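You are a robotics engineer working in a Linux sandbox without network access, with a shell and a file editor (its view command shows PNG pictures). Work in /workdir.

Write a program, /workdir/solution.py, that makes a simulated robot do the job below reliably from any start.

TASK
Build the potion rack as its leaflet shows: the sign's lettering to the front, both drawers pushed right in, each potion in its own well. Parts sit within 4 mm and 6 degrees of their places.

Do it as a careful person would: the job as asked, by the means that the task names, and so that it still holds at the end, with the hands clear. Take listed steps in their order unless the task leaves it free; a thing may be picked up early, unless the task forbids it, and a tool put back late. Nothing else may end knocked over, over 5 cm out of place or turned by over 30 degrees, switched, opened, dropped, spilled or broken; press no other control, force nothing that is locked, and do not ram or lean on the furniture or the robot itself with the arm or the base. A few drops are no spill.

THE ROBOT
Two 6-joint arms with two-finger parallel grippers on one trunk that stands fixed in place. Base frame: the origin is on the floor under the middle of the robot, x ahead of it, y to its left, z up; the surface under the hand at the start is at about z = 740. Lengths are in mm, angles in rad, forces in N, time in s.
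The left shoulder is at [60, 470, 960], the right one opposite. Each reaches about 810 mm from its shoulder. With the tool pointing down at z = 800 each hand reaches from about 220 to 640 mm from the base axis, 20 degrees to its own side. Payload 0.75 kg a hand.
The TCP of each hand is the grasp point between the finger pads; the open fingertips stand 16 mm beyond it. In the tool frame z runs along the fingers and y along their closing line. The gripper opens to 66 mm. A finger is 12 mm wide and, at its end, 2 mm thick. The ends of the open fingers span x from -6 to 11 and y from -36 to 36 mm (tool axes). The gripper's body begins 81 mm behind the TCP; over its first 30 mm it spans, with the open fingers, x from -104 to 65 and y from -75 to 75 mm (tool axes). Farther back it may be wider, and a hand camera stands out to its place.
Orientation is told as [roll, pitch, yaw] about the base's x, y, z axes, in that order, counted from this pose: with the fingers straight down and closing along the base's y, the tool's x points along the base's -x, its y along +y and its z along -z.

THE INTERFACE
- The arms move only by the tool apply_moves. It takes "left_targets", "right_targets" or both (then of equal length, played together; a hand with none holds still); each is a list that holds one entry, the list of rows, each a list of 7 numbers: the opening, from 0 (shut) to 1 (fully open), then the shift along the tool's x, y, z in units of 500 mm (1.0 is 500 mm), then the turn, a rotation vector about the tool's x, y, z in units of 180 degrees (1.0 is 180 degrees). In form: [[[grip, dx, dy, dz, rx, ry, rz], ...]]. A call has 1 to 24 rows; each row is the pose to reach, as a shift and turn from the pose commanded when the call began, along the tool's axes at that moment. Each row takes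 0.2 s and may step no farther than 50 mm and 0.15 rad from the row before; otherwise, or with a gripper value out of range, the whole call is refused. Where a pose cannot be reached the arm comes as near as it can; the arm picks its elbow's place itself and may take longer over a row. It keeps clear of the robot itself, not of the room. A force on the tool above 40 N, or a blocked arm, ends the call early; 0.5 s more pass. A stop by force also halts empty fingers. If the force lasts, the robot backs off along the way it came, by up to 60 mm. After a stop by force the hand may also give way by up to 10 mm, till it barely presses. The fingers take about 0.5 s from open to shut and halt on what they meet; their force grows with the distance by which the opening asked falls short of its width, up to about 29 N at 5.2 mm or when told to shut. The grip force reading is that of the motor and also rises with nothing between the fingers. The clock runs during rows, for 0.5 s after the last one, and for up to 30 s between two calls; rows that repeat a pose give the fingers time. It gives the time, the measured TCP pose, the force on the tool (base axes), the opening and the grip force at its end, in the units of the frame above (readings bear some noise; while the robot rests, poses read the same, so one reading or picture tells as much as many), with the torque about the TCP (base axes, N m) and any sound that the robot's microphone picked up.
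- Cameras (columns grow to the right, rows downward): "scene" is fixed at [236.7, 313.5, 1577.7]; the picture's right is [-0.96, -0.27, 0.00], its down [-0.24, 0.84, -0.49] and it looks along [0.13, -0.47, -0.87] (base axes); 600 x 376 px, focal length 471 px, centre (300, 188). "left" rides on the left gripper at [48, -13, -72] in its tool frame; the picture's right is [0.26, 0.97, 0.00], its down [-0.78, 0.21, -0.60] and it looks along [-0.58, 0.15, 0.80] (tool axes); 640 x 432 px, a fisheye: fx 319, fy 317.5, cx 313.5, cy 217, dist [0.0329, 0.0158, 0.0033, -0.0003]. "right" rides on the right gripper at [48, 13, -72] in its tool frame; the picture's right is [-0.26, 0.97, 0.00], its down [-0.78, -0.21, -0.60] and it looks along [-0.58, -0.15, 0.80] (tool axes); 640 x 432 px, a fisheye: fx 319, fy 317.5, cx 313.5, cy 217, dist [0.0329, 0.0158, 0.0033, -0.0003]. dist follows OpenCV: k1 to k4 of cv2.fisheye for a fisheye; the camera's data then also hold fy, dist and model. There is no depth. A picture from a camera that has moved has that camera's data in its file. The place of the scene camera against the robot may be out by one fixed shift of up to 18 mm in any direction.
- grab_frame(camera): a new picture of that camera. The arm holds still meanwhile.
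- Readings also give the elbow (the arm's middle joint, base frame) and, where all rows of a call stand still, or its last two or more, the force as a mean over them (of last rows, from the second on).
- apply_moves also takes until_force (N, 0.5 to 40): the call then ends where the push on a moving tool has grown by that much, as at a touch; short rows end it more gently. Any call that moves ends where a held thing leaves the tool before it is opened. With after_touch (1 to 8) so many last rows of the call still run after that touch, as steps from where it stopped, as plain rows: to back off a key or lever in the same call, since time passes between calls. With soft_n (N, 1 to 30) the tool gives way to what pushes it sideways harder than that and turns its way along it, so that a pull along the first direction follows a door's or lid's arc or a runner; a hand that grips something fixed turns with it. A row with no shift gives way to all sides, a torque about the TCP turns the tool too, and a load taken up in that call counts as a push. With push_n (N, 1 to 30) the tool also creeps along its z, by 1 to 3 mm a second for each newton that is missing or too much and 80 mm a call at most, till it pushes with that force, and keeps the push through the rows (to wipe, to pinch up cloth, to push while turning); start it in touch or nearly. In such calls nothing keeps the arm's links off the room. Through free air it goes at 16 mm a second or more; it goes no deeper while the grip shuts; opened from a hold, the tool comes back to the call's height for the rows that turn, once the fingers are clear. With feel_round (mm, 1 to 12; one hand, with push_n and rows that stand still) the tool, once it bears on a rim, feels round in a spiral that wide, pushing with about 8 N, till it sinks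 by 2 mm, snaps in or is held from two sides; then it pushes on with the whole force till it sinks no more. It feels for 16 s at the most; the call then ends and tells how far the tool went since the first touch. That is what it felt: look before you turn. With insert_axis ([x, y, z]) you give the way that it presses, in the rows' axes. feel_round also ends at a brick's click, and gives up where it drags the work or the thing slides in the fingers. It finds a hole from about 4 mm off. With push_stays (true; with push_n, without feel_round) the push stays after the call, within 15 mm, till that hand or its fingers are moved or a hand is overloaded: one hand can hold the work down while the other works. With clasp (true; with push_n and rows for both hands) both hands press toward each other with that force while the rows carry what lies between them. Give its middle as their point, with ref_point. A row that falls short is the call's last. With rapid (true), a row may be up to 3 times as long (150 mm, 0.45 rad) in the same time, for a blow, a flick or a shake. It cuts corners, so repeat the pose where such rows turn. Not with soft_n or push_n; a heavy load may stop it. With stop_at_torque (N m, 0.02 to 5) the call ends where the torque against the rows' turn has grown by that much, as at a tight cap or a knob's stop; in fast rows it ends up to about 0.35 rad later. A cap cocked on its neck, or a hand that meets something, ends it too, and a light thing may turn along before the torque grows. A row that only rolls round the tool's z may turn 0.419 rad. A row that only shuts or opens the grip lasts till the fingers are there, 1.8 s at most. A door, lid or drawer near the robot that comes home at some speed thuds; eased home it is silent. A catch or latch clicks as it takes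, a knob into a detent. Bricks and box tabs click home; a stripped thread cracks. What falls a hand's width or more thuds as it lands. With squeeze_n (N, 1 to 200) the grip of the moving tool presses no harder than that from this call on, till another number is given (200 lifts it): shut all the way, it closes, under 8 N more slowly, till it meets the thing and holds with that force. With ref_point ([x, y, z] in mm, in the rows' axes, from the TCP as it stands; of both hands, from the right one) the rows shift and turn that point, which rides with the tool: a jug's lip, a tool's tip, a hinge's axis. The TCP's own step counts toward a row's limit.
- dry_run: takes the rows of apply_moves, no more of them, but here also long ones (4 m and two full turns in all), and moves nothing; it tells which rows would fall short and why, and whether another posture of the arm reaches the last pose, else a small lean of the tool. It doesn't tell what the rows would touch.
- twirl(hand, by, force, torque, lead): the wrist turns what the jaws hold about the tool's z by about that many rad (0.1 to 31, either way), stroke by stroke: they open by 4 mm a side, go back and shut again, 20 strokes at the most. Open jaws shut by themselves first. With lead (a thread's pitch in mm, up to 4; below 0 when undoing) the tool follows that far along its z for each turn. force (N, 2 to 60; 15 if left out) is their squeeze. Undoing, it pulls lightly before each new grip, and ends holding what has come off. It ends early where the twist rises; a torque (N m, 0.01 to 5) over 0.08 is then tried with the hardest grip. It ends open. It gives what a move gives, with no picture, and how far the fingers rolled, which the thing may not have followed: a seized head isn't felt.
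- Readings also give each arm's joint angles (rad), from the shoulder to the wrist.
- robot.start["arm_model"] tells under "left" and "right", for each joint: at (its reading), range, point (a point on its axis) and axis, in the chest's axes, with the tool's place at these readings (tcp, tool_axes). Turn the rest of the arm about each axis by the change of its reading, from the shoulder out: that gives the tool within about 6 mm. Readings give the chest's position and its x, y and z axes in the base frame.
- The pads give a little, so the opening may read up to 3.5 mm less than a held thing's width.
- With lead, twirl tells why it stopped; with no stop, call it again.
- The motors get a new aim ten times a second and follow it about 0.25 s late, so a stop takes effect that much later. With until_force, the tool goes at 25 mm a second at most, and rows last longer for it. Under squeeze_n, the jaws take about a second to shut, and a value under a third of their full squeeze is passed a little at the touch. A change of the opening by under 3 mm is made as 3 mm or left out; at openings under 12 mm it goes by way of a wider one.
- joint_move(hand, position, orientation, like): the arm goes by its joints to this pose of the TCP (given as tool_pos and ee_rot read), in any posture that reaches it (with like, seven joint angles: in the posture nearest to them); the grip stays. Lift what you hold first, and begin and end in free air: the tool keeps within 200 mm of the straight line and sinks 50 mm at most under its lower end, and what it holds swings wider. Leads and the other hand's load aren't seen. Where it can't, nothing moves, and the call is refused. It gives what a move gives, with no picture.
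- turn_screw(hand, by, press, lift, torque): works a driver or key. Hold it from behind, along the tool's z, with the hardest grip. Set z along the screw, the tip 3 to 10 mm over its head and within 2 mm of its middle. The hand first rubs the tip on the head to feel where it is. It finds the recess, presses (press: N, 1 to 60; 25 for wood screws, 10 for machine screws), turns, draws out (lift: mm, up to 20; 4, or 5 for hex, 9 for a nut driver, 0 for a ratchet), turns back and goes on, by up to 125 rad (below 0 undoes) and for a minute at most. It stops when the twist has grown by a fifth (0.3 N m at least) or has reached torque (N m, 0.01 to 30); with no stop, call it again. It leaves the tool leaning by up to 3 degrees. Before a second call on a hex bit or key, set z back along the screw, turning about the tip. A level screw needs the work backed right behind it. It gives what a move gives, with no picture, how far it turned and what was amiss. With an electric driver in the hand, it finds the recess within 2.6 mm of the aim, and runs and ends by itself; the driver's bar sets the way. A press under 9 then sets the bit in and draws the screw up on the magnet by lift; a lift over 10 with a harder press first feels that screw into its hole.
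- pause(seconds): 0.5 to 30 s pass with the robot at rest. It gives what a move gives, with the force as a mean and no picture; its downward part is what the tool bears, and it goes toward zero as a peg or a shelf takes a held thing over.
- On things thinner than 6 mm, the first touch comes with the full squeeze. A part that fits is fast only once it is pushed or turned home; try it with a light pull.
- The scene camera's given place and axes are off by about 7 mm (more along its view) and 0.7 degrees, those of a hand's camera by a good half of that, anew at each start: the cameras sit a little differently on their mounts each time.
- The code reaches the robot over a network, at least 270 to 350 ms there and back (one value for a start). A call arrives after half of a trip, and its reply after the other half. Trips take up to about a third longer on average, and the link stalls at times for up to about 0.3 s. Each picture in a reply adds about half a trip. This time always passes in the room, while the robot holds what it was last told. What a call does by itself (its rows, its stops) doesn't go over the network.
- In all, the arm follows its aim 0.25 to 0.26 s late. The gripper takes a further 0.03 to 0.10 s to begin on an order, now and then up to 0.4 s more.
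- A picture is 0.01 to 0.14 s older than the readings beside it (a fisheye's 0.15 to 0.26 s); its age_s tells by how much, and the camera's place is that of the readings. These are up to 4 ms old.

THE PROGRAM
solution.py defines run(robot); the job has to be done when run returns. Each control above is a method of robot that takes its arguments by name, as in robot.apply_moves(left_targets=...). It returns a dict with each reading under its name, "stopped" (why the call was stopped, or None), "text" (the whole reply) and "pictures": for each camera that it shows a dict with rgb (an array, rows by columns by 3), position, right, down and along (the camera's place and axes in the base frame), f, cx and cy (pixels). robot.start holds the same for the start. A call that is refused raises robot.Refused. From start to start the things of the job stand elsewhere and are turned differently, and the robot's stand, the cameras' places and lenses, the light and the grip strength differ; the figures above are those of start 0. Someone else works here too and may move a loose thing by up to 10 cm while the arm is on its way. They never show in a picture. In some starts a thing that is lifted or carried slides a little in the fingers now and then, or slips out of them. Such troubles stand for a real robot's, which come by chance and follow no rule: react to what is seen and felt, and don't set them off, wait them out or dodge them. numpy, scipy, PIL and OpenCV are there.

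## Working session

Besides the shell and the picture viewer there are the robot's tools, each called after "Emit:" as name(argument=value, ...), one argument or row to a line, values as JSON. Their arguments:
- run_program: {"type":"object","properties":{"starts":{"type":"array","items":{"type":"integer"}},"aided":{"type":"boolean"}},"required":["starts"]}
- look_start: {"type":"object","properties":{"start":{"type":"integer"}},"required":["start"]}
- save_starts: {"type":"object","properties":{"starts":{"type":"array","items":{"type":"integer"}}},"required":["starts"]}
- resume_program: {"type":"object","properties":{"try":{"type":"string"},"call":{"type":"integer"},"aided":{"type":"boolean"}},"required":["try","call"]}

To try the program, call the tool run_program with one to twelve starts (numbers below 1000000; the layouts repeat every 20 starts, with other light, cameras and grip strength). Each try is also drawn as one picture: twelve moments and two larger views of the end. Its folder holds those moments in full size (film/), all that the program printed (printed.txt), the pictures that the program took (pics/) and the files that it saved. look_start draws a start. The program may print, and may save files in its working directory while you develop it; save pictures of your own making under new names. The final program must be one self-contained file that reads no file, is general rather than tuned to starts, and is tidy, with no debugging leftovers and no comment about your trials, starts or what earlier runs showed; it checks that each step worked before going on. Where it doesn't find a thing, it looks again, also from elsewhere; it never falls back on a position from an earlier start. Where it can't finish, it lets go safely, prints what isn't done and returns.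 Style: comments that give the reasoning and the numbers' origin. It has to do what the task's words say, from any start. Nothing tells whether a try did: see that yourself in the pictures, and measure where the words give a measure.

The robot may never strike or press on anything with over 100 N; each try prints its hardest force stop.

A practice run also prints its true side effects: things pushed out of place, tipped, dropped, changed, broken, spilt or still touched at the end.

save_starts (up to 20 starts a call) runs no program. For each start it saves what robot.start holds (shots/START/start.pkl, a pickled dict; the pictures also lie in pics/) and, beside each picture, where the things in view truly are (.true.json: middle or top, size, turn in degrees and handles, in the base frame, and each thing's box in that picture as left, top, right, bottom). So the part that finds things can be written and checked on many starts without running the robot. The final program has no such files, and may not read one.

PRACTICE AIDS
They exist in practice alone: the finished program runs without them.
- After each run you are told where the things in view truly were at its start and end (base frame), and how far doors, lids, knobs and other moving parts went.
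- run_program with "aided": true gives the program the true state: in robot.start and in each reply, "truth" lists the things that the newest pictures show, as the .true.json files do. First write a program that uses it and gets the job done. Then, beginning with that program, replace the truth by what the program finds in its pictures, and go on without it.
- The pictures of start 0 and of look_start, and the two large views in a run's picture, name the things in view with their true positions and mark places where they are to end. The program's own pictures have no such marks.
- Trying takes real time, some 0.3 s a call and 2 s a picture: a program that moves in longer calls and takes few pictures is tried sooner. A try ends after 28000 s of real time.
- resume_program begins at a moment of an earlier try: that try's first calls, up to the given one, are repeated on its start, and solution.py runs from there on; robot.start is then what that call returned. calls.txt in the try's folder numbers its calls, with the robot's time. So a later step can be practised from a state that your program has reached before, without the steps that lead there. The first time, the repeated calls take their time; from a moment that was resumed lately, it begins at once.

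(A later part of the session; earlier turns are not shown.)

Emit:
run_program(
  starts=[0,1,2,3,4,6,9,10,13,15,18,19],
  aided=true,
)

```text
start 0: the program ran to its end; ended at 48 s after 18 calls; force stops 0; side effects: none; picture: runs/022_start0/film.png
truly, at the start (base frame, mm): stepped side middle [518.0, 126.0, 831.0], turned 0.0 degrees; bottle tread middle [378.0, 95.0, 756.0], turned -90.0 degrees; herb drawer middle [422.0, -301.0, 766.0], turned -80.0 degrees; stepped side middle [458.0, 114.0, 831.0], turned -180.0 degrees; bottle tread middle [277.0, 18.0, 756.0], turned -89.0 degrees; herb drawer middle [422.0, -398.0, 766.0], turned -105.0 degrees; drawer divider middle [488.0, 18.0, 773.0], turned -90.0 degrees; potions sign middle [521.0, -352.0, 769.0], turned -90.0 degrees; red potion middle [328.0, -377.0, 774.0], turned -90.0 degrees; yellow potion middle [320.0, -258.0, 774.0], turned 61.0 degrees; blue potion middle [299.0, -449.0, 774.0], turned -69.0 degrees; green potion middle [289.0, -310.0, 774.0], turned -13.0 degrees; potion rack plinth middle [428.0, -130.0, 764.0], turned -90.0 degrees; potion rack board middle [403.0, -130.0, 750.0], turned -90.0 degrees
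truly, at the end (base frame, mm): stepped side middle [518.0, 126.0, 831.0], turned 0.0 degrees; bottle tread middle [378.0, 95.0, 756.0], turned -90.0 degrees; herb drawer middle [422.0, -301.0, 766.0], turned -80.0 degrees; stepped side middle [458.0, 114.0, 831.0], turned -180.0 degrees; bottle tread middle [277.0, 18.0, 756.0], turned -89.0 degrees; herb drawer middle [422.0, -398.0, 766.0], turned -105.0 degrees; drawer divider middle [488.0, 18.0, 773.0], turned -90.0 degrees; potions sign middle [521.0, -352.0, 769.0], turned -90.0 degrees; red potion middle [328.0, -377.0, 774.0], turned -90.0 degrees; yellow potion middle [320.0, -258.0, 774.0], turned 61.0 degrees; blue potion middle [299.0, -449.0, 774.0], turned -69.0 degrees; green potion middle [289.0, -310.0, 774.0], turned -13.0 degrees; potion rack plinth middle [428.0, -130.0, 764.0], turned -90.0 degrees; potion rack board middle [403.0, -130.0, 750.0], turned -90.0 degrees; potion rack leaflet middle [720.0, -145.0, 873.0], turned -96.0 degrees
left (804, np.float64(0.9249408214686292)) [-2.2  4.2  0.1 -2.2  0.1  0.7]
right (1054, np.float64(0.9562019490187547)) [ 2.7 -3.7 -3.5 -2.2  3.1 -1.6]
left (0, 200, 30) (0.5, 0, -1) 0.0 (694, np.float64(0.9381850874172112)) [-0.2  4.5  0.5 -2.1  0.8  0.8]
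left (0, 200, 30) (0.3, -0.6, -1) 0.0 (832, np.float64(0.9602500513123329)) [ 2.7  1.7 -0.1 -0.5  1.8  0.9]
left (-100, 60, 0) (0, 0, -1) 0.1 (798, np.float64(0.9733332239618312)) [-5.4  2.5  0.7 -1.7 -1.2  1.1]
right (-10, -220, 0) (0.5, 0, -1) 0.0 (739, np.float64(0.9297328164189659)) [ 3.8  0.1 -0.3 -3.6  1.2 -0.1]
right (-10, -220, 0) (0.2, 0.6, -1) 0.0 (1096, np.float64(0.9327707452214277)) [-4.6  4.3 -7.5 -4.4 -1.8 -1.9]
right (-100, -60, 0) (0, 0, -1) 0.0 (908, np.float64(0.9415188064105295)) [ 3.1 -1.1 -6.1 -3.2  2.5 -2.1]

start 1: the program ran to its end; ended at 47 s after 18 calls; force stops 0; side effects: none; picture: runs/022_start1/film.png
truly, at the start (base frame, mm): stepped side middle [568.0, 176.0, 831.0], turned 0.0 degrees; bottle tread middle [428.0, 145.0, 756.0], turned -90.0 degrees; herb drawer middle [472.0, -251.0, 766.0], turned -80.0 degrees; stepped side middle [508.0, 164.0, 831.0], turned -180.0 degrees; bottle tread middle [342.0, 14.0, 756.0], turned 81.0 degrees; herb drawer middle [461.0, -358.0, 766.0], turned -31.0 degrees; drawer divider middle [538.0, 68.0, 773.0], turned -90.0 degrees; potions sign middle [571.0, -302.0, 769.0], turned -90.0 degrees; red potion middle [378.0, -327.0, 774.0], turned -90.0 degrees; yellow potion middle [378.0, -215.0, 774.0], turned -90.0 degrees; blue potion middle [340.0, -399.0, 774.0], turned -157.0 degrees; green potion middle [356.0, -261.0, 774.0], turned 135.0 degrees; potion rack plinth middle [478.0, -80.0, 764.0], turned -90.0 degrees; potion rack board middle [453.0, -80.0, 750.0], turned -90.0 degrees
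truly, at the end (base frame, mm): stepped side middle [568.0, 176.0, 831.0], turned 0.0 degrees; bottle tread middle [428.0, 145.0, 756.0], turned -90.0 degrees; herb drawer middle [472.0, -251.0, 766.0], turned -80.0 degrees; stepped side middle [508.0, 164.0, 831.0], turned -180.0 degrees; bottle tread middle [342.0, 14.0, 756.0], turned 81.0 degrees; herb drawer middle [461.0, -358.0, 766.0], turned -31.0 degrees; drawer divider middle [538.0, 68.0, 773.0], turned -90.0 degrees; potions sign middle [571.0, -302.0, 769.0], turned -90.0 degrees; red potion middle [378.0, -327.0, 774.0], turned -90.0 degrees; yellow potion middle [378.0, -215.0, 774.0], turned -90.0 degrees; blue potion middle [340.0, -399.0, 774.0], turned -157.0 degrees; green potion middle [356.0, -261.0, 774.0], turned 135.0 degrees; potion rack plinth middle [478.0, -80.0, 764.0], turned -90.0 degrees; potion rack board middle [453.0, -80.0, 750.0], turned -90.0 degrees; potion rack leaflet middle [778.0, -145.0, 873.0], turned -103.0 degrees
left (953, np.float64(0.9097213608031929)) [-0.1 -5.2 -0.4 -0.6 -3.2  4.7]
right (1028, np.float64(0.935854765085978)) [-1.5 -1.3 -2.2  0.4 -0.2  2.8]
left (0, 200, 30) (0.5, 0, -1) 0.0 (697, np.float64(0.9376947425393105)) [-2.4 -5.3 -1.7 -2.  -2.6  4.8]
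left (0, 200, 30) (0.3, -0.6, -1) 0.0 (859, np.float64(0.9512526085596094)) [-0.8 -1.6  1.4 -3.3  0.5  5.6]
left (-100, 60, 0) (0, 0, -1) 0.1 (835, np.float64(0.9616875302915724)) [ 2.6 -0.5  4.5  2.  -2.2  5.5]
right (-10, -220, 0) (0.5, 0, -1) 0.0 (798, np.float64(0.946381278981466)) [ 0.4 -1.6 -0.4  0.3  0.1  2.6]
right (-10, -220, 0) (0.2, 0.6, -1) 0.0 (856, np.float64(0.9658552060143274)) [ 0.9 -0.2 -0.4 -0.   0.8  2.7]
right (-100, -60, 0) (0, 0, -1) 0.0 (873, np.float64(0.9599658029828236)) [-0.2 -1.  -1.3  0.6 -0.4  2.8]

start 2: the program ran to its end; ended at 49 s after 18 calls; force stops 0; side effects: none; picture: runs/022_start2/film.png
truly, at the start (base frame, mm): stepped side middle [568.0, 126.0, 831.0], turned 0.0 degrees; bottle tread middle [428.0, 95.0, 756.0], turned -90.0 degrees; herb drawer middle [472.0, -301.0, 766.0], turned -80.0 degrees; stepped side middle [508.0, 114.0, 831.0], turned -180.0 degrees; bottle tread middle [351.0, 36.0, 756.0], turned 93.0 degrees; herb drawer middle [472.0, -398.0, 766.0], turned -105.0 degrees; drawer divider middle [538.0, 18.0, 773.0], turned -90.0 degrees; potions sign middle [571.0, -352.0, 769.0], turned -90.0 degrees; red potion middle [378.0, -377.0, 774.0], turned -90.0 degrees; yellow potion middle [378.0, -265.0, 774.0], turned -90.0 degrees; blue potion middle [340.0, -444.0, 774.0], turned -166.0 degrees; green potion middle [353.0, -321.0, 774.0], turned -90.0 degrees; potion rack plinth middle [478.0, -130.0, 764.0], turned -90.0 degrees; potion rack board middle [453.0, -130.0, 750.0], turned -90.0 degrees
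truly, at the end (base frame, mm): stepped side middle [568.0, 126.0, 831.0], turned 0.0 degrees; bottle tread middle [428.0, 95.0, 756.0], turned -90.0 degrees; herb drawer middle [472.0, -301.0, 766.0], turned -80.0 degrees; stepped side middle [508.0, 114.0, 831.0], turned -180.0 degrees; bottle tread middle [351.0, 36.0, 756.0], turned 93.0 degrees; herb drawer middle [472.0, -398.0, 766.0], turned -105.0 degrees; drawer divider middle [538.0, 18.0, 773.0], turned -90.0 degrees; potions sign middle [571.0, -352.0, 769.0], turned -90.0 degrees; red potion middle [378.0, -377.0, 774.0], turned -90.0 degrees; yellow potion middle [378.0, -265.0, 774.0], turned -90.0 degrees; blue potion middle [340.0, -444.0, 774.0], turned -166.0 degrees; green potion middle [353.0, -321.0, 774.0], turned -90.0 degrees; potion rack plinth middle [478.0, -130.0, 764.0], turned -90.0 degrees; potion rack board middle [453.0, -130.0, 750.0], turned -90.0 degrees; potion rack leaflet middle [743.0, -153.0, 873.0], turned -91.0 degrees
left (1091, np.float64(0.9133742525006839)) [ 3.   0.3 -1.   0.6  0.5  3.4]
right (1024, np.float64(0.933871763885443)) [-3.6 -5.   0.6  2.2  0.4 -0.7]
left (0, 200, 30) (0.5, 0, -1) 0.0 (925, np.float64(0.9380833484373406)) [ 0.9  0.7 -1.2  1.   0.5  3.1]
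left (0, 200, 30) (0.3, -0.6, -1) 0.0 (868, np.float64(0.9533992423718387)) [ 0.1 -0.9 -3.2  0.8 -1.1  2.7]
left (-100, 60, 0) (0, 0, -1) 0.2 (741, np.float64(0.9814135857926638)) [-0.4  0.6 -3.2 -0.3  1.1  2.7]
right (-10, -220, 0) (0.5, 0, -1) 0.0 (826, np.float64(0.9432013202986018)) [-0.1 -2.8  0.4  0.3  1.8 -0.7]
right (-10, -220, 0) (0.2, 0.6, -1) 0.0 (929, np.float64(0.9340334454253048)) [-1.   2.3 -2.8 -1.5  1.2 -0.8]
right (-100, -60, 0) (0, 0, -1) 0.0 (886, np.float64(0.9256406804217553)) [-1.3 -3.7 -3.6  1.2  1.3 -0.7]

start 3: the program ran to its end; ended at 47 s after 18 calls; force stops 0; side effects: none; picture: runs/022_start3/film.png
truly, at the start (base frame, mm): stepped side middle [568.0, 276.0, 831.0], turned 0.0 degrees; bottle tread middle [443.0, 280.0, 756.0], turned -75.0 degrees; herb drawer middle [472.0, -151.0, 766.0], turned -80.0 degrees; stepped side middle [508.0, 264.0, 831.0], turned -180.0 degrees; bottle tread middle [305.0, 161.0, 756.0], turned -84.0 degrees; herb drawer middle [472.0, -248.0, 766.0], turned -105.0 degrees; drawer divider middle [538.0, 168.0, 773.0], turned -90.0 degrees; potions sign middle [571.0, -202.0, 769.0], turned -90.0 degrees; red potion middle [378.0, -227.0, 774.0], turned -90.0 degrees; yellow potion middle [378.0, -115.0, 774.0], turned -90.0 degrees; blue potion middle [365.0, -299.0, 774.0], turned 29.0 degrees; green potion middle [353.0, -171.0, 774.0], turned -90.0 degrees; potion rack plinth middle [478.0, 20.0, 764.0], turned -90.0 degrees; potion rack board middle [453.0, 20.0, 750.0], turned -90.0 degrees
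truly, at the end (base frame, mm): stepped side middle [568.0, 276.0, 831.0], turned 0.0 degrees; bottle tread middle [443.0, 280.0, 756.0], turned -75.0 degrees; herb drawer middle [472.0, -151.0, 766.0], turned -80.0 degrees; stepped side middle [508.0, 264.0, 831.0], turned -180.0 degrees; bottle tread middle [305.0, 161.0, 756.0], turned -84.0 degrees; herb drawer middle [472.0, -248.0, 766.0], turned -105.0 degrees; drawer divider middle [538.0, 168.0, 773.0], turned -90.0 degrees; potions sign middle [571.0, -202.0, 769.0], turned -90.0 degrees; red potion middle [378.0, -227.0, 774.0], turned -90.0 degrees; yellow potion middle [378.0, -115.0, 774.0], turned -90.0 degrees; blue potion middle [365.0, -299.0, 774.0], turned 29.0 degrees; green potion middle [353.0, -171.0, 774.0], turned -90.0 degrees; potion rack plinth middle [478.0, 20.0, 764.0], turned -90.0 degrees; potion rack board middle [453.0, 20.0, 750.0], turned -90.0 degrees; potion rack leaflet middle [761.0, 105.0, 873.0], turned -94.0 degrees
left (963, np.float64(0.9209395988061888)) [ 1.3 -0.9 -1.2 -0.4 -0.8  0.5]
right (969, np.float64(0.9380342160683545)) [-0.3  1.7 -2.7  0.1 -1.9  0.9]
left (0, 200, 30) (0.5, 0, -1) 0.0 (656, np.float64(0.9195650820755422)) [ 0.3 -1.  -1.3 -0.6 -0.7  0.7]
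left (0, 200, 30) (0.3, -0.6, -1) 0.0 (771, np.float64(0.923906068472244)) [ 0.6 -0.4 -2.  -0.7 -0.3  0.7]
left (-100, 60, 0) (0, 0, -1) 0.1 (946, np.float64(0.9540445244607603)) [ 1.1  0.9 -0.  -0.  -0.7  0.8]
right (-10, -220, 0) (0.5, 0, -1) 0.0 (683, np.float64(0.9731304539745267)) [-1.3  0.6 -3.   1.2 -1.3  0.5]
right (-10, -220, 0) (0.2, 0.6, -1) 0.0 (836, np.float64(0.9629516651657455)) [1.9 0.2 1.2 1.4 0.7 0.3]
right (-100, -60, 0) (0, 0, -1) 0.1 (843, np.float64(0.9555268364116127)) [ 1.2  0.1  0.  -0.3 -1.8  0.5]

start 4: the program ran to its end; ended at 45 s after 18 calls; force stops 0; side effects: none; picture: runs/022_start4/film.png
truly, at the start (base frame, mm): stepped side middle [568.0, 326.0, 831.0], turned 0.0 degrees; bottle tread middle [428.0, 295.0, 756.0], turned -90.0 degrees; herb drawer middle [472.0, -101.0, 766.0], turned -80.0 degrees; stepped side middle [508.0, 314.0, 831.0], turned -180.0 degrees; bottle tread middle [327.0, 231.0, 756.0], turned -112.0 degrees; herb drawer middle [472.0, -198.0, 766.0], turned -105.0 degrees; potions sign middle [571.0, -152.0, 769.0], turned -90.0 degrees; red potion middle [378.0, -177.0, 774.0], turned -90.0 degrees; yellow potion middle [371.0, -81.0, 774.0], turned -24.0 degrees; blue potion middle [353.0, -233.0, 774.0], turned -90.0 degrees; green potion middle [334.0, -124.0, 774.0], turned -76.0 degrees; potion rack plinth middle [478.0, 70.0, 764.0], turned -90.0 degrees; potion rack board middle [453.0, 70.0, 750.0], turned -90.0 degrees; potion rack leaflet middle [734.0, -14.0, 873.0], turned -90.0 degrees
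truly, at the end (base frame, mm): stepped side middle [568.0, 326.0, 831.0], turned 0.0 degrees; bottle tread middle [428.0, 295.0, 756.0], turned -90.0 degrees; herb drawer middle [472.0, -101.0, 766.0], turned -80.0 degrees; stepped side middle [508.0, 314.0, 831.0], turned -180.0 degrees; bottle tread middle [327.0, 231.0, 756.0], turned -112.0 degrees; herb drawer middle [472.0, -198.0, 766.0], turned -105.0 degrees; drawer divider middle [538.0, 218.0, 773.0], turned -90.0 degrees; potions sign middle [571.0, -152.0, 769.0], turned -90.0 degrees; red potion middle [378.0, -177.0, 774.0], turned -90.0 degrees; yellow potion middle [371.0, -81.0, 774.0], turned -24.0 degrees; blue potion middle [353.0, -233.0, 774.0], turned -90.0 degrees; green potion middle [334.0, -124.0, 774.0], turned -76.0 degrees; potion rack plinth middle [478.0, 70.0, 764.0], turned -90.0 degrees; potion rack board middle [453.0, 70.0, 750.0], turned -90.0 degrees; potion rack leaflet middle [734.0, -14.0, 873.0], turned -90.0 degrees
left (751, np.float64(0.9326794211114763)) [ 1.5 -2.  -1.6  1.5 -1.   1. ]
right (927, np.float64(0.9590461928559223)) [ 1.8  2.  -2.2 -2.   0.6 -0.5]
left (0, 200, 30) (0.5, 0, -1) 0.0 (620, np.float64(0.9273207088389881)) [ 1.2 -3.2 -1.7  1.3 -1.1  1. ]
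left (0, 200, 30) (0.3, -0.6, -1) 0.0 (886, np.float64(0.9534431907458126)) [-0.8 -0.9 -3.   0.1 -2.   1.2]
left (-100, 60, 0) (0, 0, -1) 0.1 (904, np.float64(0.9521928496074328)) [ 2.7 -0.6 -2.7  1.8  0.6  1.5]
right (-10, -220, 0) (0.5, 0, -1) 0.0 (688, np.float64(0.9652987353857133)) [ 2.2  2.8 -0.7 -2.1 -1.  -0.3]
right (-10, -220, 0) (0.2, 0.6, -1) 0.0 (808, np.float64(0.9704357999258012)) [-0.8  0.4 -3.7 -0.9 -2.5 -0.2]
right (-100, -60, 0) (0, 0, -1) 0.1 (806, np.float64(0.9418869240599153)) [ 2.   0.1 -4.5 -1.   1.9 -0.1]

start 6: the program ran to its end; ended at 46 s after 18 calls; force stops 0; side effects: none; picture: runs/022_start6/film.png
truly, at the start (base frame, mm): stepped side middle [618.0, 276.0, 831.0], turned 0.0 degrees; bottle tread middle [478.0, 245.0, 756.0], turned -90.0 degrees; herb drawer middle [522.0, -151.0, 766.0], turned -80.0 degrees; stepped side middle [558.0, 264.0, 831.0], turned -180.0 degrees; bottle tread middle [397.0, 217.0, 756.0], turned 98.0 degrees; herb drawer middle [522.0, -248.0, 766.0], turned -105.0 degrees; drawer divider middle [588.0, 168.0, 773.0], turned -90.0 degrees; potions sign middle [621.0, -202.0, 769.0], turned -90.0 degrees; red potion middle [428.0, -227.0, 774.0], turned -90.0 degrees; yellow potion middle [411.0, -115.0, 774.0], turned 18.0 degrees; blue potion middle [418.0, -268.0, 774.0], turned -179.0 degrees; green potion middle [403.0, -171.0, 774.0], turned -90.0 degrees; potion rack board middle [503.0, 20.0, 750.0], turned -90.0 degrees; potion rack plinth middle [528.0, 20.0, 764.0], turned -90.0 degrees
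truly, at the end (base frame, mm): stepped side middle [618.0, 276.0, 831.0], turned 0.0 degrees; bottle tread middle [478.0, 245.0, 756.0], turned -90.0 degrees; herb drawer middle [522.0, -151.0, 766.0], turned -80.0 degrees; stepped side middle [558.0, 264.0, 831.0], turned -180.0 degrees; bottle tread middle [397.0, 217.0, 756.0], turned 98.0 degrees; herb drawer middle [522.0, -248.0, 766.0], turned -105.0 degrees; drawer divider middle [588.0, 168.0, 773.0], turned -90.0 degrees; potions sign middle [621.0, -202.0, 769.0], turned -90.0 degrees; red potion middle [428.0, -227.0, 774.0], turned -90.0 degrees; yellow potion middle [411.0, -115.0, 774.0], turned 18.0 degrees; blue potion middle [418.0, -268.0, 774.0], turned -179.0 degrees; green potion middle [403.0, -171.0, 774.0], turned -90.0 degrees; potion rack plinth middle [528.0, 20.0, 764.0], turned -90.0 degrees; potion rack board middle [503.0, 20.0, 750.0], turned -90.0 degrees; potion rack leaflet middle [823.0, -14.0, 873.0], turned -84.0 degrees
left (902, np.float64(0.933327975727691)) [ 1.1 -3.1 -1.8  2.  -0.4 -0.2]
right (1057, np.float64(0.8446081377189182)) [ 3.8  3.  -7.7 -0.2 -0.7 -3.1]
left (0, 200, 30) (0.5, 0, -1) 0.0 (674, np.float64(0.9234543370275785)) [ 0.8 -3.8 -1.   1.6 -1.2 -0.2]
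left (0, 200, 30) (0.3, -0.6, -1) 0.0 (850, np.float64(0.9471604178312423)) [-1.7 -1.1 -3.8  0.4 -2.4 -0.2]
left (-100, 60, 0) (0, 0, -1) 0.1 (819, np.float64(0.967653565913586)) [ 2.2 -1.  -3.1  1.8  1.5 -0. ]
right (-10, -220, 0) (0.5, 0, -1) 0.0 (727, np.float64(0.9273608195252581)) [ 3.4  3.3 -8.2 -0.  -0.3 -3.2]
right (-10, -220, 0) (0.2, 0.6, -1) 0.0 (812, np.float64(0.8925656622382662)) [ 3.9  2.4 -8.5 -0.4  0.1 -3.3]
right (-100, -60, 0) (0, 0, -1) 0.1 (820, np.float64(0.8893571689372621)) [ 2.   1.4 -8.2 -0.8 -0.5 -3.4]

start 9: the program ran to its end; ended at 47 s after 18 calls; force stops 0; side effects: none; picture: runs/022_start9/film.png
truly, at the start (base frame, mm): stepped side middle [568.0, 326.0, 831.0], turned 0.0 degrees; bottle tread middle [422.0, 339.0, 756.0], turned 101.0 degrees; herb drawer middle [468.0, -84.0, 766.0], turned 97.0 degrees; stepped side middle [508.0, 314.0, 831.0], turned -180.0 degrees; bottle tread middle [324.0, 251.0, 756.0], turned 79.0 degrees; herb drawer middle [472.0, -198.0, 766.0], turned -105.0 degrees; drawer divider middle [538.0, 218.0, 773.0], turned -90.0 degrees; potions sign middle [571.0, -152.0, 769.0], turned -90.0 degrees; red potion middle [378.0, -177.0, 774.0], turned -90.0 degrees; yellow potion middle [392.0, -80.0, 774.0], turned -134.0 degrees; blue potion middle [353.0, -233.0, 774.0], turned -90.0 degrees; green potion middle [353.0, -121.0, 774.0], turned -90.0 degrees; potion rack plinth middle [478.0, 70.0, 764.0], turned -90.0 degrees; potion rack board middle [453.0, 70.0, 750.0], turned -90.0 degrees; potion rack leaflet middle [728.0, 136.0, 873.0], turned -87.0 degrees
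truly, at the end (base frame, mm): stepped side middle [568.0, 326.0, 831.0], turned 0.0 degrees; bottle tread middle [422.0, 339.0, 756.0], turned 101.0 degrees; herb drawer middle [468.0, -84.0, 766.0], turned 97.0 degrees; stepped side middle [508.0, 314.0, 831.0], turned -180.0 degrees; bottle tread middle [324.0, 251.0, 756.0], turned 79.0 degrees; herb drawer middle [472.0, -198.0, 766.0], turned -105.0 degrees; drawer divider middle [538.0, 218.0, 773.0], turned -90.0 degrees; potions sign middle [571.0, -152.0, 769.0], turned -90.0 degrees; red potion middle [378.0, -177.0, 774.0], turned -90.0 degrees; yellow potion middle [392.0, -80.0, 774.0], turned -134.0 degrees; blue potion middle [353.0, -233.0, 774.0], turned -90.0 degrees; green potion middle [353.0, -121.0, 774.0], turned -90.0 degrees; potion rack plinth middle [478.0, 70.0, 764.0], turned -90.0 degrees; potion rack board middle [453.0, 70.0, 750.0], turned -90.0 degrees; potion rack leaflet middle [728.0, 136.0, 873.0], turned -87.0 degrees
left (731, np.float64(0.9298453333588366)) [-0.2  0.7 -1.8 -0.2  0.1 -1. ]
right (847, np.float64(0.937850821310418)) [ 0.4 -1.7 -1.5 -0.5  1.8 -0.4]
left (0, 200, 30) (0.5, 0, -1) 0.0 (633, np.float64(0.9251849472842018)) [ 0.4  0.7 -1.3 -0.2 -0.1 -1. ]
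left (0, 200, 30) (0.3, -0.6, -1) 0.0 (765, np.float64(0.9410408397487826)) [ 0.8 -0.5 -2.   0.   0.4 -1.1]
left (-100, 60, 0) (0, 0, -1) 0.1 (877, np.float64(0.9719122908084415)) [ 0.   1.2 -1.6  0.  -0.2 -1.1]
right (-10, -220, 0) (0.5, 0, -1) 0.0 (683, np.float64(0.9606865867275666)) [ 3.  -1.4 -0.  -1.5  0.9 -0.4]
right (-10, -220, 0) (0.2, 0.6, -1) 0.0 (864, np.float64(0.9663360033323978)) [-0.4  0.1 -4.3 -1.8 -0.9 -0.3]
right (-100, -60, 0) (0, 0, -1) 0.1 (844, np.float64(0.9277331319161188)) [-1.5 -1.1 -3.9  0.7  1.3 -0.3]

start 10: the program ran to its end; ended at 47 s after 18 calls; force stops 0; side effects: none; picture: runs/022_start10/film.png
truly, at the start (base frame, mm): stepped side middle [568.0, 176.0, 831.0], turned 0.0 degrees; bottle tread middle [432.0, 170.0, 756.0], turned 83.0 degrees; herb drawer middle [472.0, -251.0, 766.0], turned -80.0 degrees; stepped side middle [508.0, 164.0, 831.0], turned -180.0 degrees; bottle tread middle [318.0, 74.0, 756.0], turned 88.0 degrees; herb drawer middle [472.0, -348.0, 766.0], turned -105.0 degrees; drawer divider middle [538.0, 68.0, 773.0], turned -90.0 degrees; potions sign middle [571.0, -302.0, 769.0], turned -90.0 degrees; red potion middle [391.0, -321.0, 774.0], turned 156.0 degrees; yellow potion middle [378.0, -215.0, 774.0], turned -90.0 degrees; blue potion middle [367.0, -390.0, 774.0], turned -157.0 degrees; green potion middle [353.0, -271.0, 774.0], turned -90.0 degrees; potion rack plinth middle [478.0, -80.0, 764.0], turned -90.0 degrees; potion rack board middle [453.0, -80.0, 750.0], turned -90.0 degrees
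truly, at the end (base frame, mm): stepped side middle [568.0, 176.0, 831.0], turned 0.0 degrees; bottle tread middle [432.0, 170.0, 756.0], turned 83.0 degrees; herb drawer middle [472.0, -251.0, 766.0], turned -80.0 degrees; stepped side middle [508.0, 164.0, 831.0], turned -180.0 degrees; bottle tread middle [318.0, 74.0, 756.0], turned 88.0 degrees; herb drawer middle [472.0, -348.0, 766.0], turned -105.0 degrees; drawer divider middle [538.0, 68.0, 773.0], turned -90.0 degrees; potions sign middle [571.0, -302.0, 769.0], turned -90.0 degrees; red potion middle [391.0, -321.0, 774.0], turned 156.0 degrees; yellow potion middle [378.0, -215.0, 774.0], turned -90.0 degrees; blue potion middle [367.0, -390.0, 774.0], turned -157.0 degrees; green potion middle [353.0, -271.0, 774.0], turned -90.0 degrees; potion rack plinth middle [478.0, -80.0, 764.0], turned -90.0 degrees; potion rack board middle [453.0, -80.0, 750.0], turned -90.0 degrees; potion rack leaflet middle [772.0, -100.0, 873.0], turned -91.0 degrees
left (777, np.float64(0.9453107752140019)) [ 2.3 -5.5 -1.   1.2 -2.  -3.5]
right (938, np.float64(0.9558739950362206)) [-0.2 -9.6 -2.9  0.   4.1 -1. ]
left (0, 200, 30) (0.5, 0, -1) 0.0 (661, np.float64(0.9308864270089745)) [-0.3 -7.5 -1.3  0.3 -2.5 -3.4]
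left (0, 200, 30) (0.3, -0.6, -1) 0.0 (844, np.float64(0.9527066498126362)) [-2.4 -2.8 -1.  -2.  -1.8 -3.4]
left (-100, 60, 0) (0, 0, -1) 0.1 (878, np.float64(0.965369589339607)) [ 5.3 -1.1  1.1  2.3 -0.3 -3.4]
right (-10, -220, 0) (0.5, 0, -1) 0.0 (728, np.float64(0.9533783681429647)) [ 4.6 -4.   0.7 -2.9  2.8  1. ]
right (-10, -220, 0) (0.2, 0.6, -1) 0.0 (845, np.float64(0.9656289825283968)) [-3.8  2.2 -7.7 -4.5 -1.1 -0.4]
right (-100, -60, 0) (0, 0, -1) 0.0 (838, np.float64(0.9479894304275115)) [-1.2 -4.1 -8.4 -0.4  4.1 -0.6]

start 13: the program ran to its end; ended at 48 s after 19 calls; force stops 0; side effects: none; picture: runs/022_start13/film.png
truly, at the start (base frame, mm): stepped side middle [518.0, 326.0, 831.0], turned 0.0 degrees; bottle tread middle [378.0, 295.0, 756.0], turned -90.0 degrees; herb drawer middle [422.0, -101.0, 766.0], turned -80.0 degrees; stepped side middle [458.0, 314.0, 831.0], turned -180.0 degrees; bottle tread middle [311.0, 315.0, 756.0], turned -93.0 degrees; herb drawer middle [422.0, -198.0, 766.0], turned -105.0 degrees; drawer divider middle [488.0, 218.0, 773.0], turned -90.0 degrees; potions sign middle [521.0, -152.0, 769.0], turned -90.0 degrees; red potion middle [328.0, -177.0, 774.0], turned -90.0 degrees; yellow potion middle [328.0, -65.0, 774.0], turned -90.0 degrees; blue potion middle [285.0, -247.0, 774.0], turned -62.0 degrees; green potion middle [303.0, -121.0, 774.0], turned -90.0 degrees; potion rack plinth middle [428.0, 70.0, 764.0], turned -90.0 degrees; potion rack board middle [403.0, 70.0, 750.0], turned -90.0 degrees
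truly, at the end (base frame, mm): stepped side middle [518.0, 326.0, 831.0], turned 0.0 degrees; bottle tread middle [378.0, 295.0, 756.0], turned -90.0 degrees; herb drawer middle [422.0, -101.0, 766.0], turned -80.0 degrees; stepped side middle [458.0, 314.0, 831.0], turned -180.0 degrees; bottle tread middle [311.0, 315.0, 756.0], turned -93.0 degrees; herb drawer middle [422.0, -198.0, 766.0], turned -105.0 degrees; drawer divider middle [488.0, 218.0, 773.0], turned -90.0 degrees; potions sign middle [521.0, -152.0, 769.0], turned -90.0 degrees; red potion middle [328.0, -177.0, 774.0], turned -90.0 degrees; yellow potion middle [328.0, -65.0, 774.0], turned -90.0 degrees; blue potion middle [285.0, -247.0, 774.0], turned -62.0 degrees; green potion middle [303.0, -121.0, 774.0], turned -90.0 degrees; potion rack plinth middle [428.0, 70.0, 764.0], turned -90.0 degrees; potion rack board middle [403.0, 70.0, 750.0], turned -90.0 degrees; potion rack leaflet middle [727.0, 52.0, 873.0], turned -81.0 degrees
left (796, np.float64(0.9309589185648243)) [ 1.2 -1.8 -2.1  1.5 -0.3  3.1]
right (1011, np.float64(0.9384229367131244)) [ 1.6  2.6 -2.2 -0.5 -0.8 -1.4]
left (0, 200, 30) (0.5, 0, -1) 0.0 (687, np.float64(0.928430182409002)) [ 2.1 -2.5 -1.4  1.4 -0.5  3.2]
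left (0, 200, 30) (0.3, -0.6, -1) 0.0 (844, np.float64(0.9343210011992209)) [-0.8 -0.3 -3.5  0.7 -1.6  3.3]
left (-100, 60, 0) (0, 0, -1) 0.0 (942, np.float64(0.9365816357068797)) [ 2.6  0.  -2.1  1.6  0.3  3.7]
right (-10, -220, 0) (0.5, 0, -1) 0.0 (683, np.float64(0.9684574639998801)) [ 0.2  1.7 -1.7 -0.2 -1.2 -1.5]
right (-10, -220, 0) (0.2, 0.6, -1) 0.0 (978, np.float64(0.9532593287075803)) [-0.1  0.8 -1.6  0.6 -0.7 -1.7]
right (-100, -60, 0) (0, 0, -1) 0.1 (823, np.float64(0.9455183735798934)) [ 2.1 -0.4 -0.8 -0.9 -0.6 -1.7]

start 15: the program ran to its end; ended at 49 s after 19 calls; force stops 0; side effects: none; picture: runs/022_start15/film.png
truly, at the start (base frame, mm): stepped side middle [518.0, 176.0, 831.0], turned 0.0 degrees; bottle tread middle [378.0, 145.0, 756.0], turned -90.0 degrees; herb drawer middle [422.0, -251.0, 766.0], turned -80.0 degrees; stepped side middle [458.0, 164.0, 831.0], turned -180.0 degrees; bottle tread middle [300.0, 145.0, 756.0], turned -90.0 degrees; herb drawer middle [422.0, -348.0, 766.0], turned -105.0 degrees; drawer divider middle [488.0, 68.0, 773.0], turned -90.0 degrees; potions sign middle [521.0, -302.0, 769.0], turned -90.0 degrees; red potion middle [328.0, -327.0, 774.0], turned -90.0 degrees; yellow potion middle [328.0, -215.0, 774.0], turned -90.0 degrees; blue potion middle [303.0, -383.0, 774.0], turned -90.0 degrees; green potion middle [283.0, -268.0, 774.0], turned -62.0 degrees; potion rack plinth middle [428.0, -80.0, 764.0], turned -90.0 degrees; potion rack board middle [403.0, -80.0, 750.0], turned -90.0 degrees; potion rack leaflet middle [704.0, 29.0, 873.0], turned -91.0 degrees
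truly, at the end (base frame, mm): stepped side middle [518.0, 176.0, 831.0], turned 0.0 degrees; bottle tread middle [378.0, 145.0, 756.0], turned -90.0 degrees; herb drawer middle [422.0, -251.0, 766.0], turned -80.0 degrees; stepped side middle [458.0, 164.0, 831.0], turned -180.0 degrees; bottle tread middle [300.0, 145.0, 756.0], turned -90.0 degrees; herb drawer middle [422.0, -348.0, 766.0], turned -105.0 degrees; drawer divider middle [488.0, 68.0, 773.0], turned -90.0 degrees; potions sign middle [521.0, -302.0, 769.0], turned -90.0 degrees; red potion middle [328.0, -327.0, 774.0], turned -90.0 degrees; yellow potion middle [328.0, -215.0, 774.0], turned -90.0 degrees; blue potion middle [303.0, -383.0, 774.0], turned -90.0 degrees; green potion middle [283.0, -268.0, 774.0], turned -62.0 degrees; potion rack plinth middle [428.0, -80.0, 764.0], turned -90.0 degrees; potion rack board middle [403.0, -80.0, 750.0], turned -90.0 degrees; potion rack leaflet middle [704.0, 29.0, 873.0], turned -91.0 degrees
left (991, np.float64(0.9220246687486264)) [ 1.9 -2.6 -0.4  1.  -0.7 -0.8]
right (1173, np.float64(0.9222627900276235)) [ 8.2 11.4 -7.9 -1.8 -2.3 -2.4]
left (0, 200, 30) (0.5, 0, -1) 0.0 (699, np.float64(0.9301149559468129)) [ 0.9 -3.7 -0.5  0.8 -1.1 -0.6]
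left (0, 200, 30) (0.3, -0.6, -1) 0.0 (844, np.float64(0.9399311716097436)) [-0.9 -1.9 -1.4 -0.4 -1.4 -0.9]
left (-100, 60, 0) (0, 0, -1) 0.1 (811, np.float64(0.972153292328811)) [ 2.3 -0.  -0.9  1.3  0.4 -0.7]
right (-10, -220, 0) (0.5, 0, -1) 0.0 (703, np.float64(0.9417845509655994)) [ 3.1  8.  -8.7 -0.4 -2.7 -2.8]
right (-10, -220, 0) (0.2, 0.6, -1) 0.0 (828, np.float64(0.9041383513616841)) [ 5.1  0.8 -6.1  1.5 -1.5 -2.8]
right (-100, -60, 0) (0, 0, -1) 0.0 (873, np.float64(0.9051231169378388)) [ 5.6  6.3 -4.7 -1.8 -2.2 -2.6]

start 18: the program ran to its end; ended at 49 s after 19 calls; force stops 0; side effects: none; picture: runs/022_start18/film.png
truly, at the start (base frame, mm): stepped side middle [568.0, 126.0, 831.0], turned 0.0 degrees; bottle tread middle [428.0, 95.0, 756.0], turned -90.0 degrees; herb drawer middle [472.0, -301.0, 766.0], turned -80.0 degrees; stepped side middle [508.0, 114.0, 831.0], turned -180.0 degrees; bottle tread middle [343.0, -93.0, 756.0], turned 88.0 degrees; herb drawer middle [472.0, -398.0, 766.0], turned -105.0 degrees; drawer divider middle [538.0, 18.0, 773.0], turned -90.0 degrees; potions sign middle [571.0, -352.0, 769.0], turned -90.0 degrees; red potion middle [378.0, -377.0, 774.0], turned -90.0 degrees; yellow potion middle [378.0, -265.0, 774.0], turned -90.0 degrees; blue potion middle [377.0, -440.0, 774.0], turned 86.0 degrees; green potion middle [363.0, -317.0, 774.0], turned -157.0 degrees; potion rack plinth middle [478.0, -130.0, 764.0], turned -90.0 degrees; potion rack board middle [453.0, -130.0, 750.0], turned -90.0 degrees
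truly, at the end (base frame, mm): stepped side middle [568.0, 126.0, 831.0], turned 0.0 degrees; bottle tread middle [428.0, 95.0, 756.0], turned -90.0 degrees; herb drawer middle [472.0, -301.0, 766.0], turned -80.0 degrees; stepped side middle [508.0, 114.0, 831.0], turned -180.0 degrees; bottle tread middle [343.0, -93.0, 756.0], turned 88.0 degrees; herb drawer middle [472.0, -398.0, 766.0], turned -105.0 degrees; drawer divider middle [538.0, 18.0, 773.0], turned -90.0 degrees; potions sign middle [571.0, -352.0, 769.0], turned -90.0 degrees; red potion middle [378.0, -377.0, 774.0], turned -90.0 degrees; yellow potion middle [378.0, -265.0, 774.0], turned -90.0 degrees; blue potion middle [377.0, -440.0, 774.0], turned 86.0 degrees; green potion middle [363.0, -317.0, 774.0], turned -157.0 degrees; potion rack plinth middle [478.0, -130.0, 764.0], turned -90.0 degrees; potion rack board middle [453.0, -130.0, 750.0], turned -90.0 degrees; potion rack leaflet middle [755.0, -86.0, 873.0], turned -83.0 degrees
left (657, np.float64(0.8902473059981465)) [ 1.4 -1.6 -2.7  1.2  0.4  2.6]
right (1002, np.float64(0.9564660508176535)) [ 4.4  0.9 -2.1 -2.6  2.2 -3. ]
left (0, 200, 30) (0.5, 0, -1) 0.0 (900, np.float64(0.9168865188436809)) [ 1.7 -1.3 -3.1  1.1  0.2  2.7]
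left (0, 200, 30) (0.3, -0.6, -1) 0.0 (879, np.float64(0.9470413667194101)) [-0.6 -1.7 -3.8  0.6 -1.   2.6]
left (-100, 60, 0) (0, 0, -1) 0.2 (564, np.float64(0.9904677029463061)) [ 1.1  2.1 -4.5  0.1  1.2  2.4]
right (-10, -220, 0) (0.5, 0, -1) 0.0 (827, np.float64(0.9513058584854739)) [ 2.6  3.  -0.9 -3.4 -0.2 -1.4]
right (-10, -220, 0) (0.2, 0.6, -1) 0.0 (1139, np.float64(0.968618403196404)) [-3.7  2.2 -7.5 -4.  -2.8 -3.3]
right (-100, -60, 0) (0, 0, -1) 0.0 (942, np.float64(0.9582082048485902)) [ 2.7  1.  -5.3 -2.9  2.4 -3.2]

start 19: the program ran to its end; ended at 47 s after 18 calls; force stops 0; side effects: none; picture: runs/022_start19/film.png
truly, at the start (base frame, mm): stepped side middle [568.0, 176.0, 831.0], turned 0.0 degrees; bottle tread middle [405.0, 188.0, 756.0], turned -44.0 degrees; herb drawer middle [472.0, -251.0, 766.0], turned -80.0 degrees; stepped side middle [508.0, 164.0, 831.0], turned -180.0 degrees; bottle tread middle [321.0, -152.0, 756.0], turned 79.0 degrees; herb drawer middle [472.0, -348.0, 766.0], turned -105.0 degrees; drawer divider middle [538.0, 68.0, 773.0], turned -90.0 degrees; potions sign middle [571.0, -302.0, 769.0], turned -90.0 degrees; red potion middle [378.0, -327.0, 774.0], turned -90.0 degrees; yellow potion middle [397.0, -236.0, 774.0], turned 5.0 degrees; blue potion middle [368.0, -380.0, 774.0], turned 83.0 degrees; green potion middle [353.0, -271.0, 774.0], turned -90.0 degrees; potion rack plinth middle [478.0, -80.0, 764.0], turned -90.0 degrees; potion rack board middle [453.0, -80.0, 750.0], turned -90.0 degrees
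truly, at the end (base frame, mm): stepped side middle [568.0, 176.0, 831.0], turned 0.0 degrees; bottle tread middle [405.0, 188.0, 756.0], turned -44.0 degrees; herb drawer middle [472.0, -251.0, 766.0], turned -80.0 degrees; stepped side middle [508.0, 164.0, 831.0], turned -180.0 degrees; bottle tread middle [321.0, -152.0, 756.0], turned 79.0 degrees; herb drawer middle [472.0, -348.0, 766.0], turned -105.0 degrees; drawer divider middle [538.0, 68.0, 773.0], turned -90.0 degrees; potions sign middle [571.0, -302.0, 769.0], turned -90.0 degrees; red potion middle [378.0, -327.0, 774.0], turned -90.0 degrees; yellow potion middle [397.0, -236.0, 774.0], turned 5.0 degrees; blue potion middle [368.0, -380.0, 774.0], turned 83.0 degrees; green potion middle [353.0, -271.0, 774.0], turned -90.0 degrees; potion rack plinth middle [478.0, -80.0, 764.0], turned -90.0 degrees; potion rack board middle [453.0, -80.0, 750.0], turned -90.0 degrees; potion rack leaflet middle [741.0, -169.0, 873.0], turned -96.0 degrees
left (744, np.float64(0.899196077861858)) [ 1.2 -3.9 -6.9 -1.6 -1.8  1. ]
right (1035, np.float64(0.9294891464353837)) [-1.4 -4.9 -2.3  1.1  0.8 -0.8]
left (0, 200, 30) (0.5, 0, -1) 0.0 (658, np.float64(0.8858594548128205)) [ 0.7 -3.9 -7.2 -2.2 -1.1  1.1]
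left (0, 200, 30) (0.3, -0.6, -1) 0.0 (722, np.float64(0.8915241182462023)) [ 2.9 -3.  -6.3 -1.7  1.3  1.6]
left (-100, 60, 0) (0, 0, -1) 0.1 (792, np.float64(0.9403305635152719)) [ 2.  -2.2 -2.7  0.5 -2.6  1.6]
right (-10, -220, 0) (0.5, 0, -1) 0.0 (725, np.float64(0.955053479861013)) [ 1.  -2.3 -0.8  0.3  1.4 -0.6]
right (-10, -220, 0) (0.2, 0.6, -1) 0.0 (887, np.float64(0.9364755353426503)) [-0.5  1.  -2.4 -1.   1.3 -0.8]
right (-100, -60, 0) (0, 0, -1) 0.0 (886, np.float64(0.9658738924104433)) [-0.5 -2.8 -2.8  1.   0.9 -0.9]
```

```bash
cd /workdir; wc -l src/*.py exp/*.py tools/*.py; ls runs | tail -20
```

```text
   138 src/a_geom.py
   233 src/b_shapes.py
   352 src/c_vision.py
   184 src/d_arm.py
   125 src/e_bench.py
   166 src/f_plan.py
   154 src/g_route.py
   109 src/h_places.py
   121 src/i_act.py
   119 src/j_find.py
   128 src/k_seat.py
    51 src/l_job.py
    11 exp/all1.py
    19 exp/ctl.py
   105 exp/dev.py
     6 exp/one.py
    20 exp/probe.py
    37 exp/side1.py
    13 exp/signlook.py
     3 exp/snap.py
    13 exp/survey.py
     6 exp/trace.py
    75 tools/ba.py
    12 tools/build.py
    23 tools/dv.py
     6 tools/ed.py
    14 tools/mont.py
    24 tools/off.py
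    17 tools/plot.py
     8 tools/truth.py
    17 tools/vx.py
    71 tools/xlib.py
  2380 total
014_start7
015_start7
016_start7
017_start7
018_start7
019_start7
020_start7
021_start7
022_start0
022_start1
022_start10
022_start13
022_start15
022_start18
022_start19
022_start2
022_start3
022_start4
022_start6
022_start9
```

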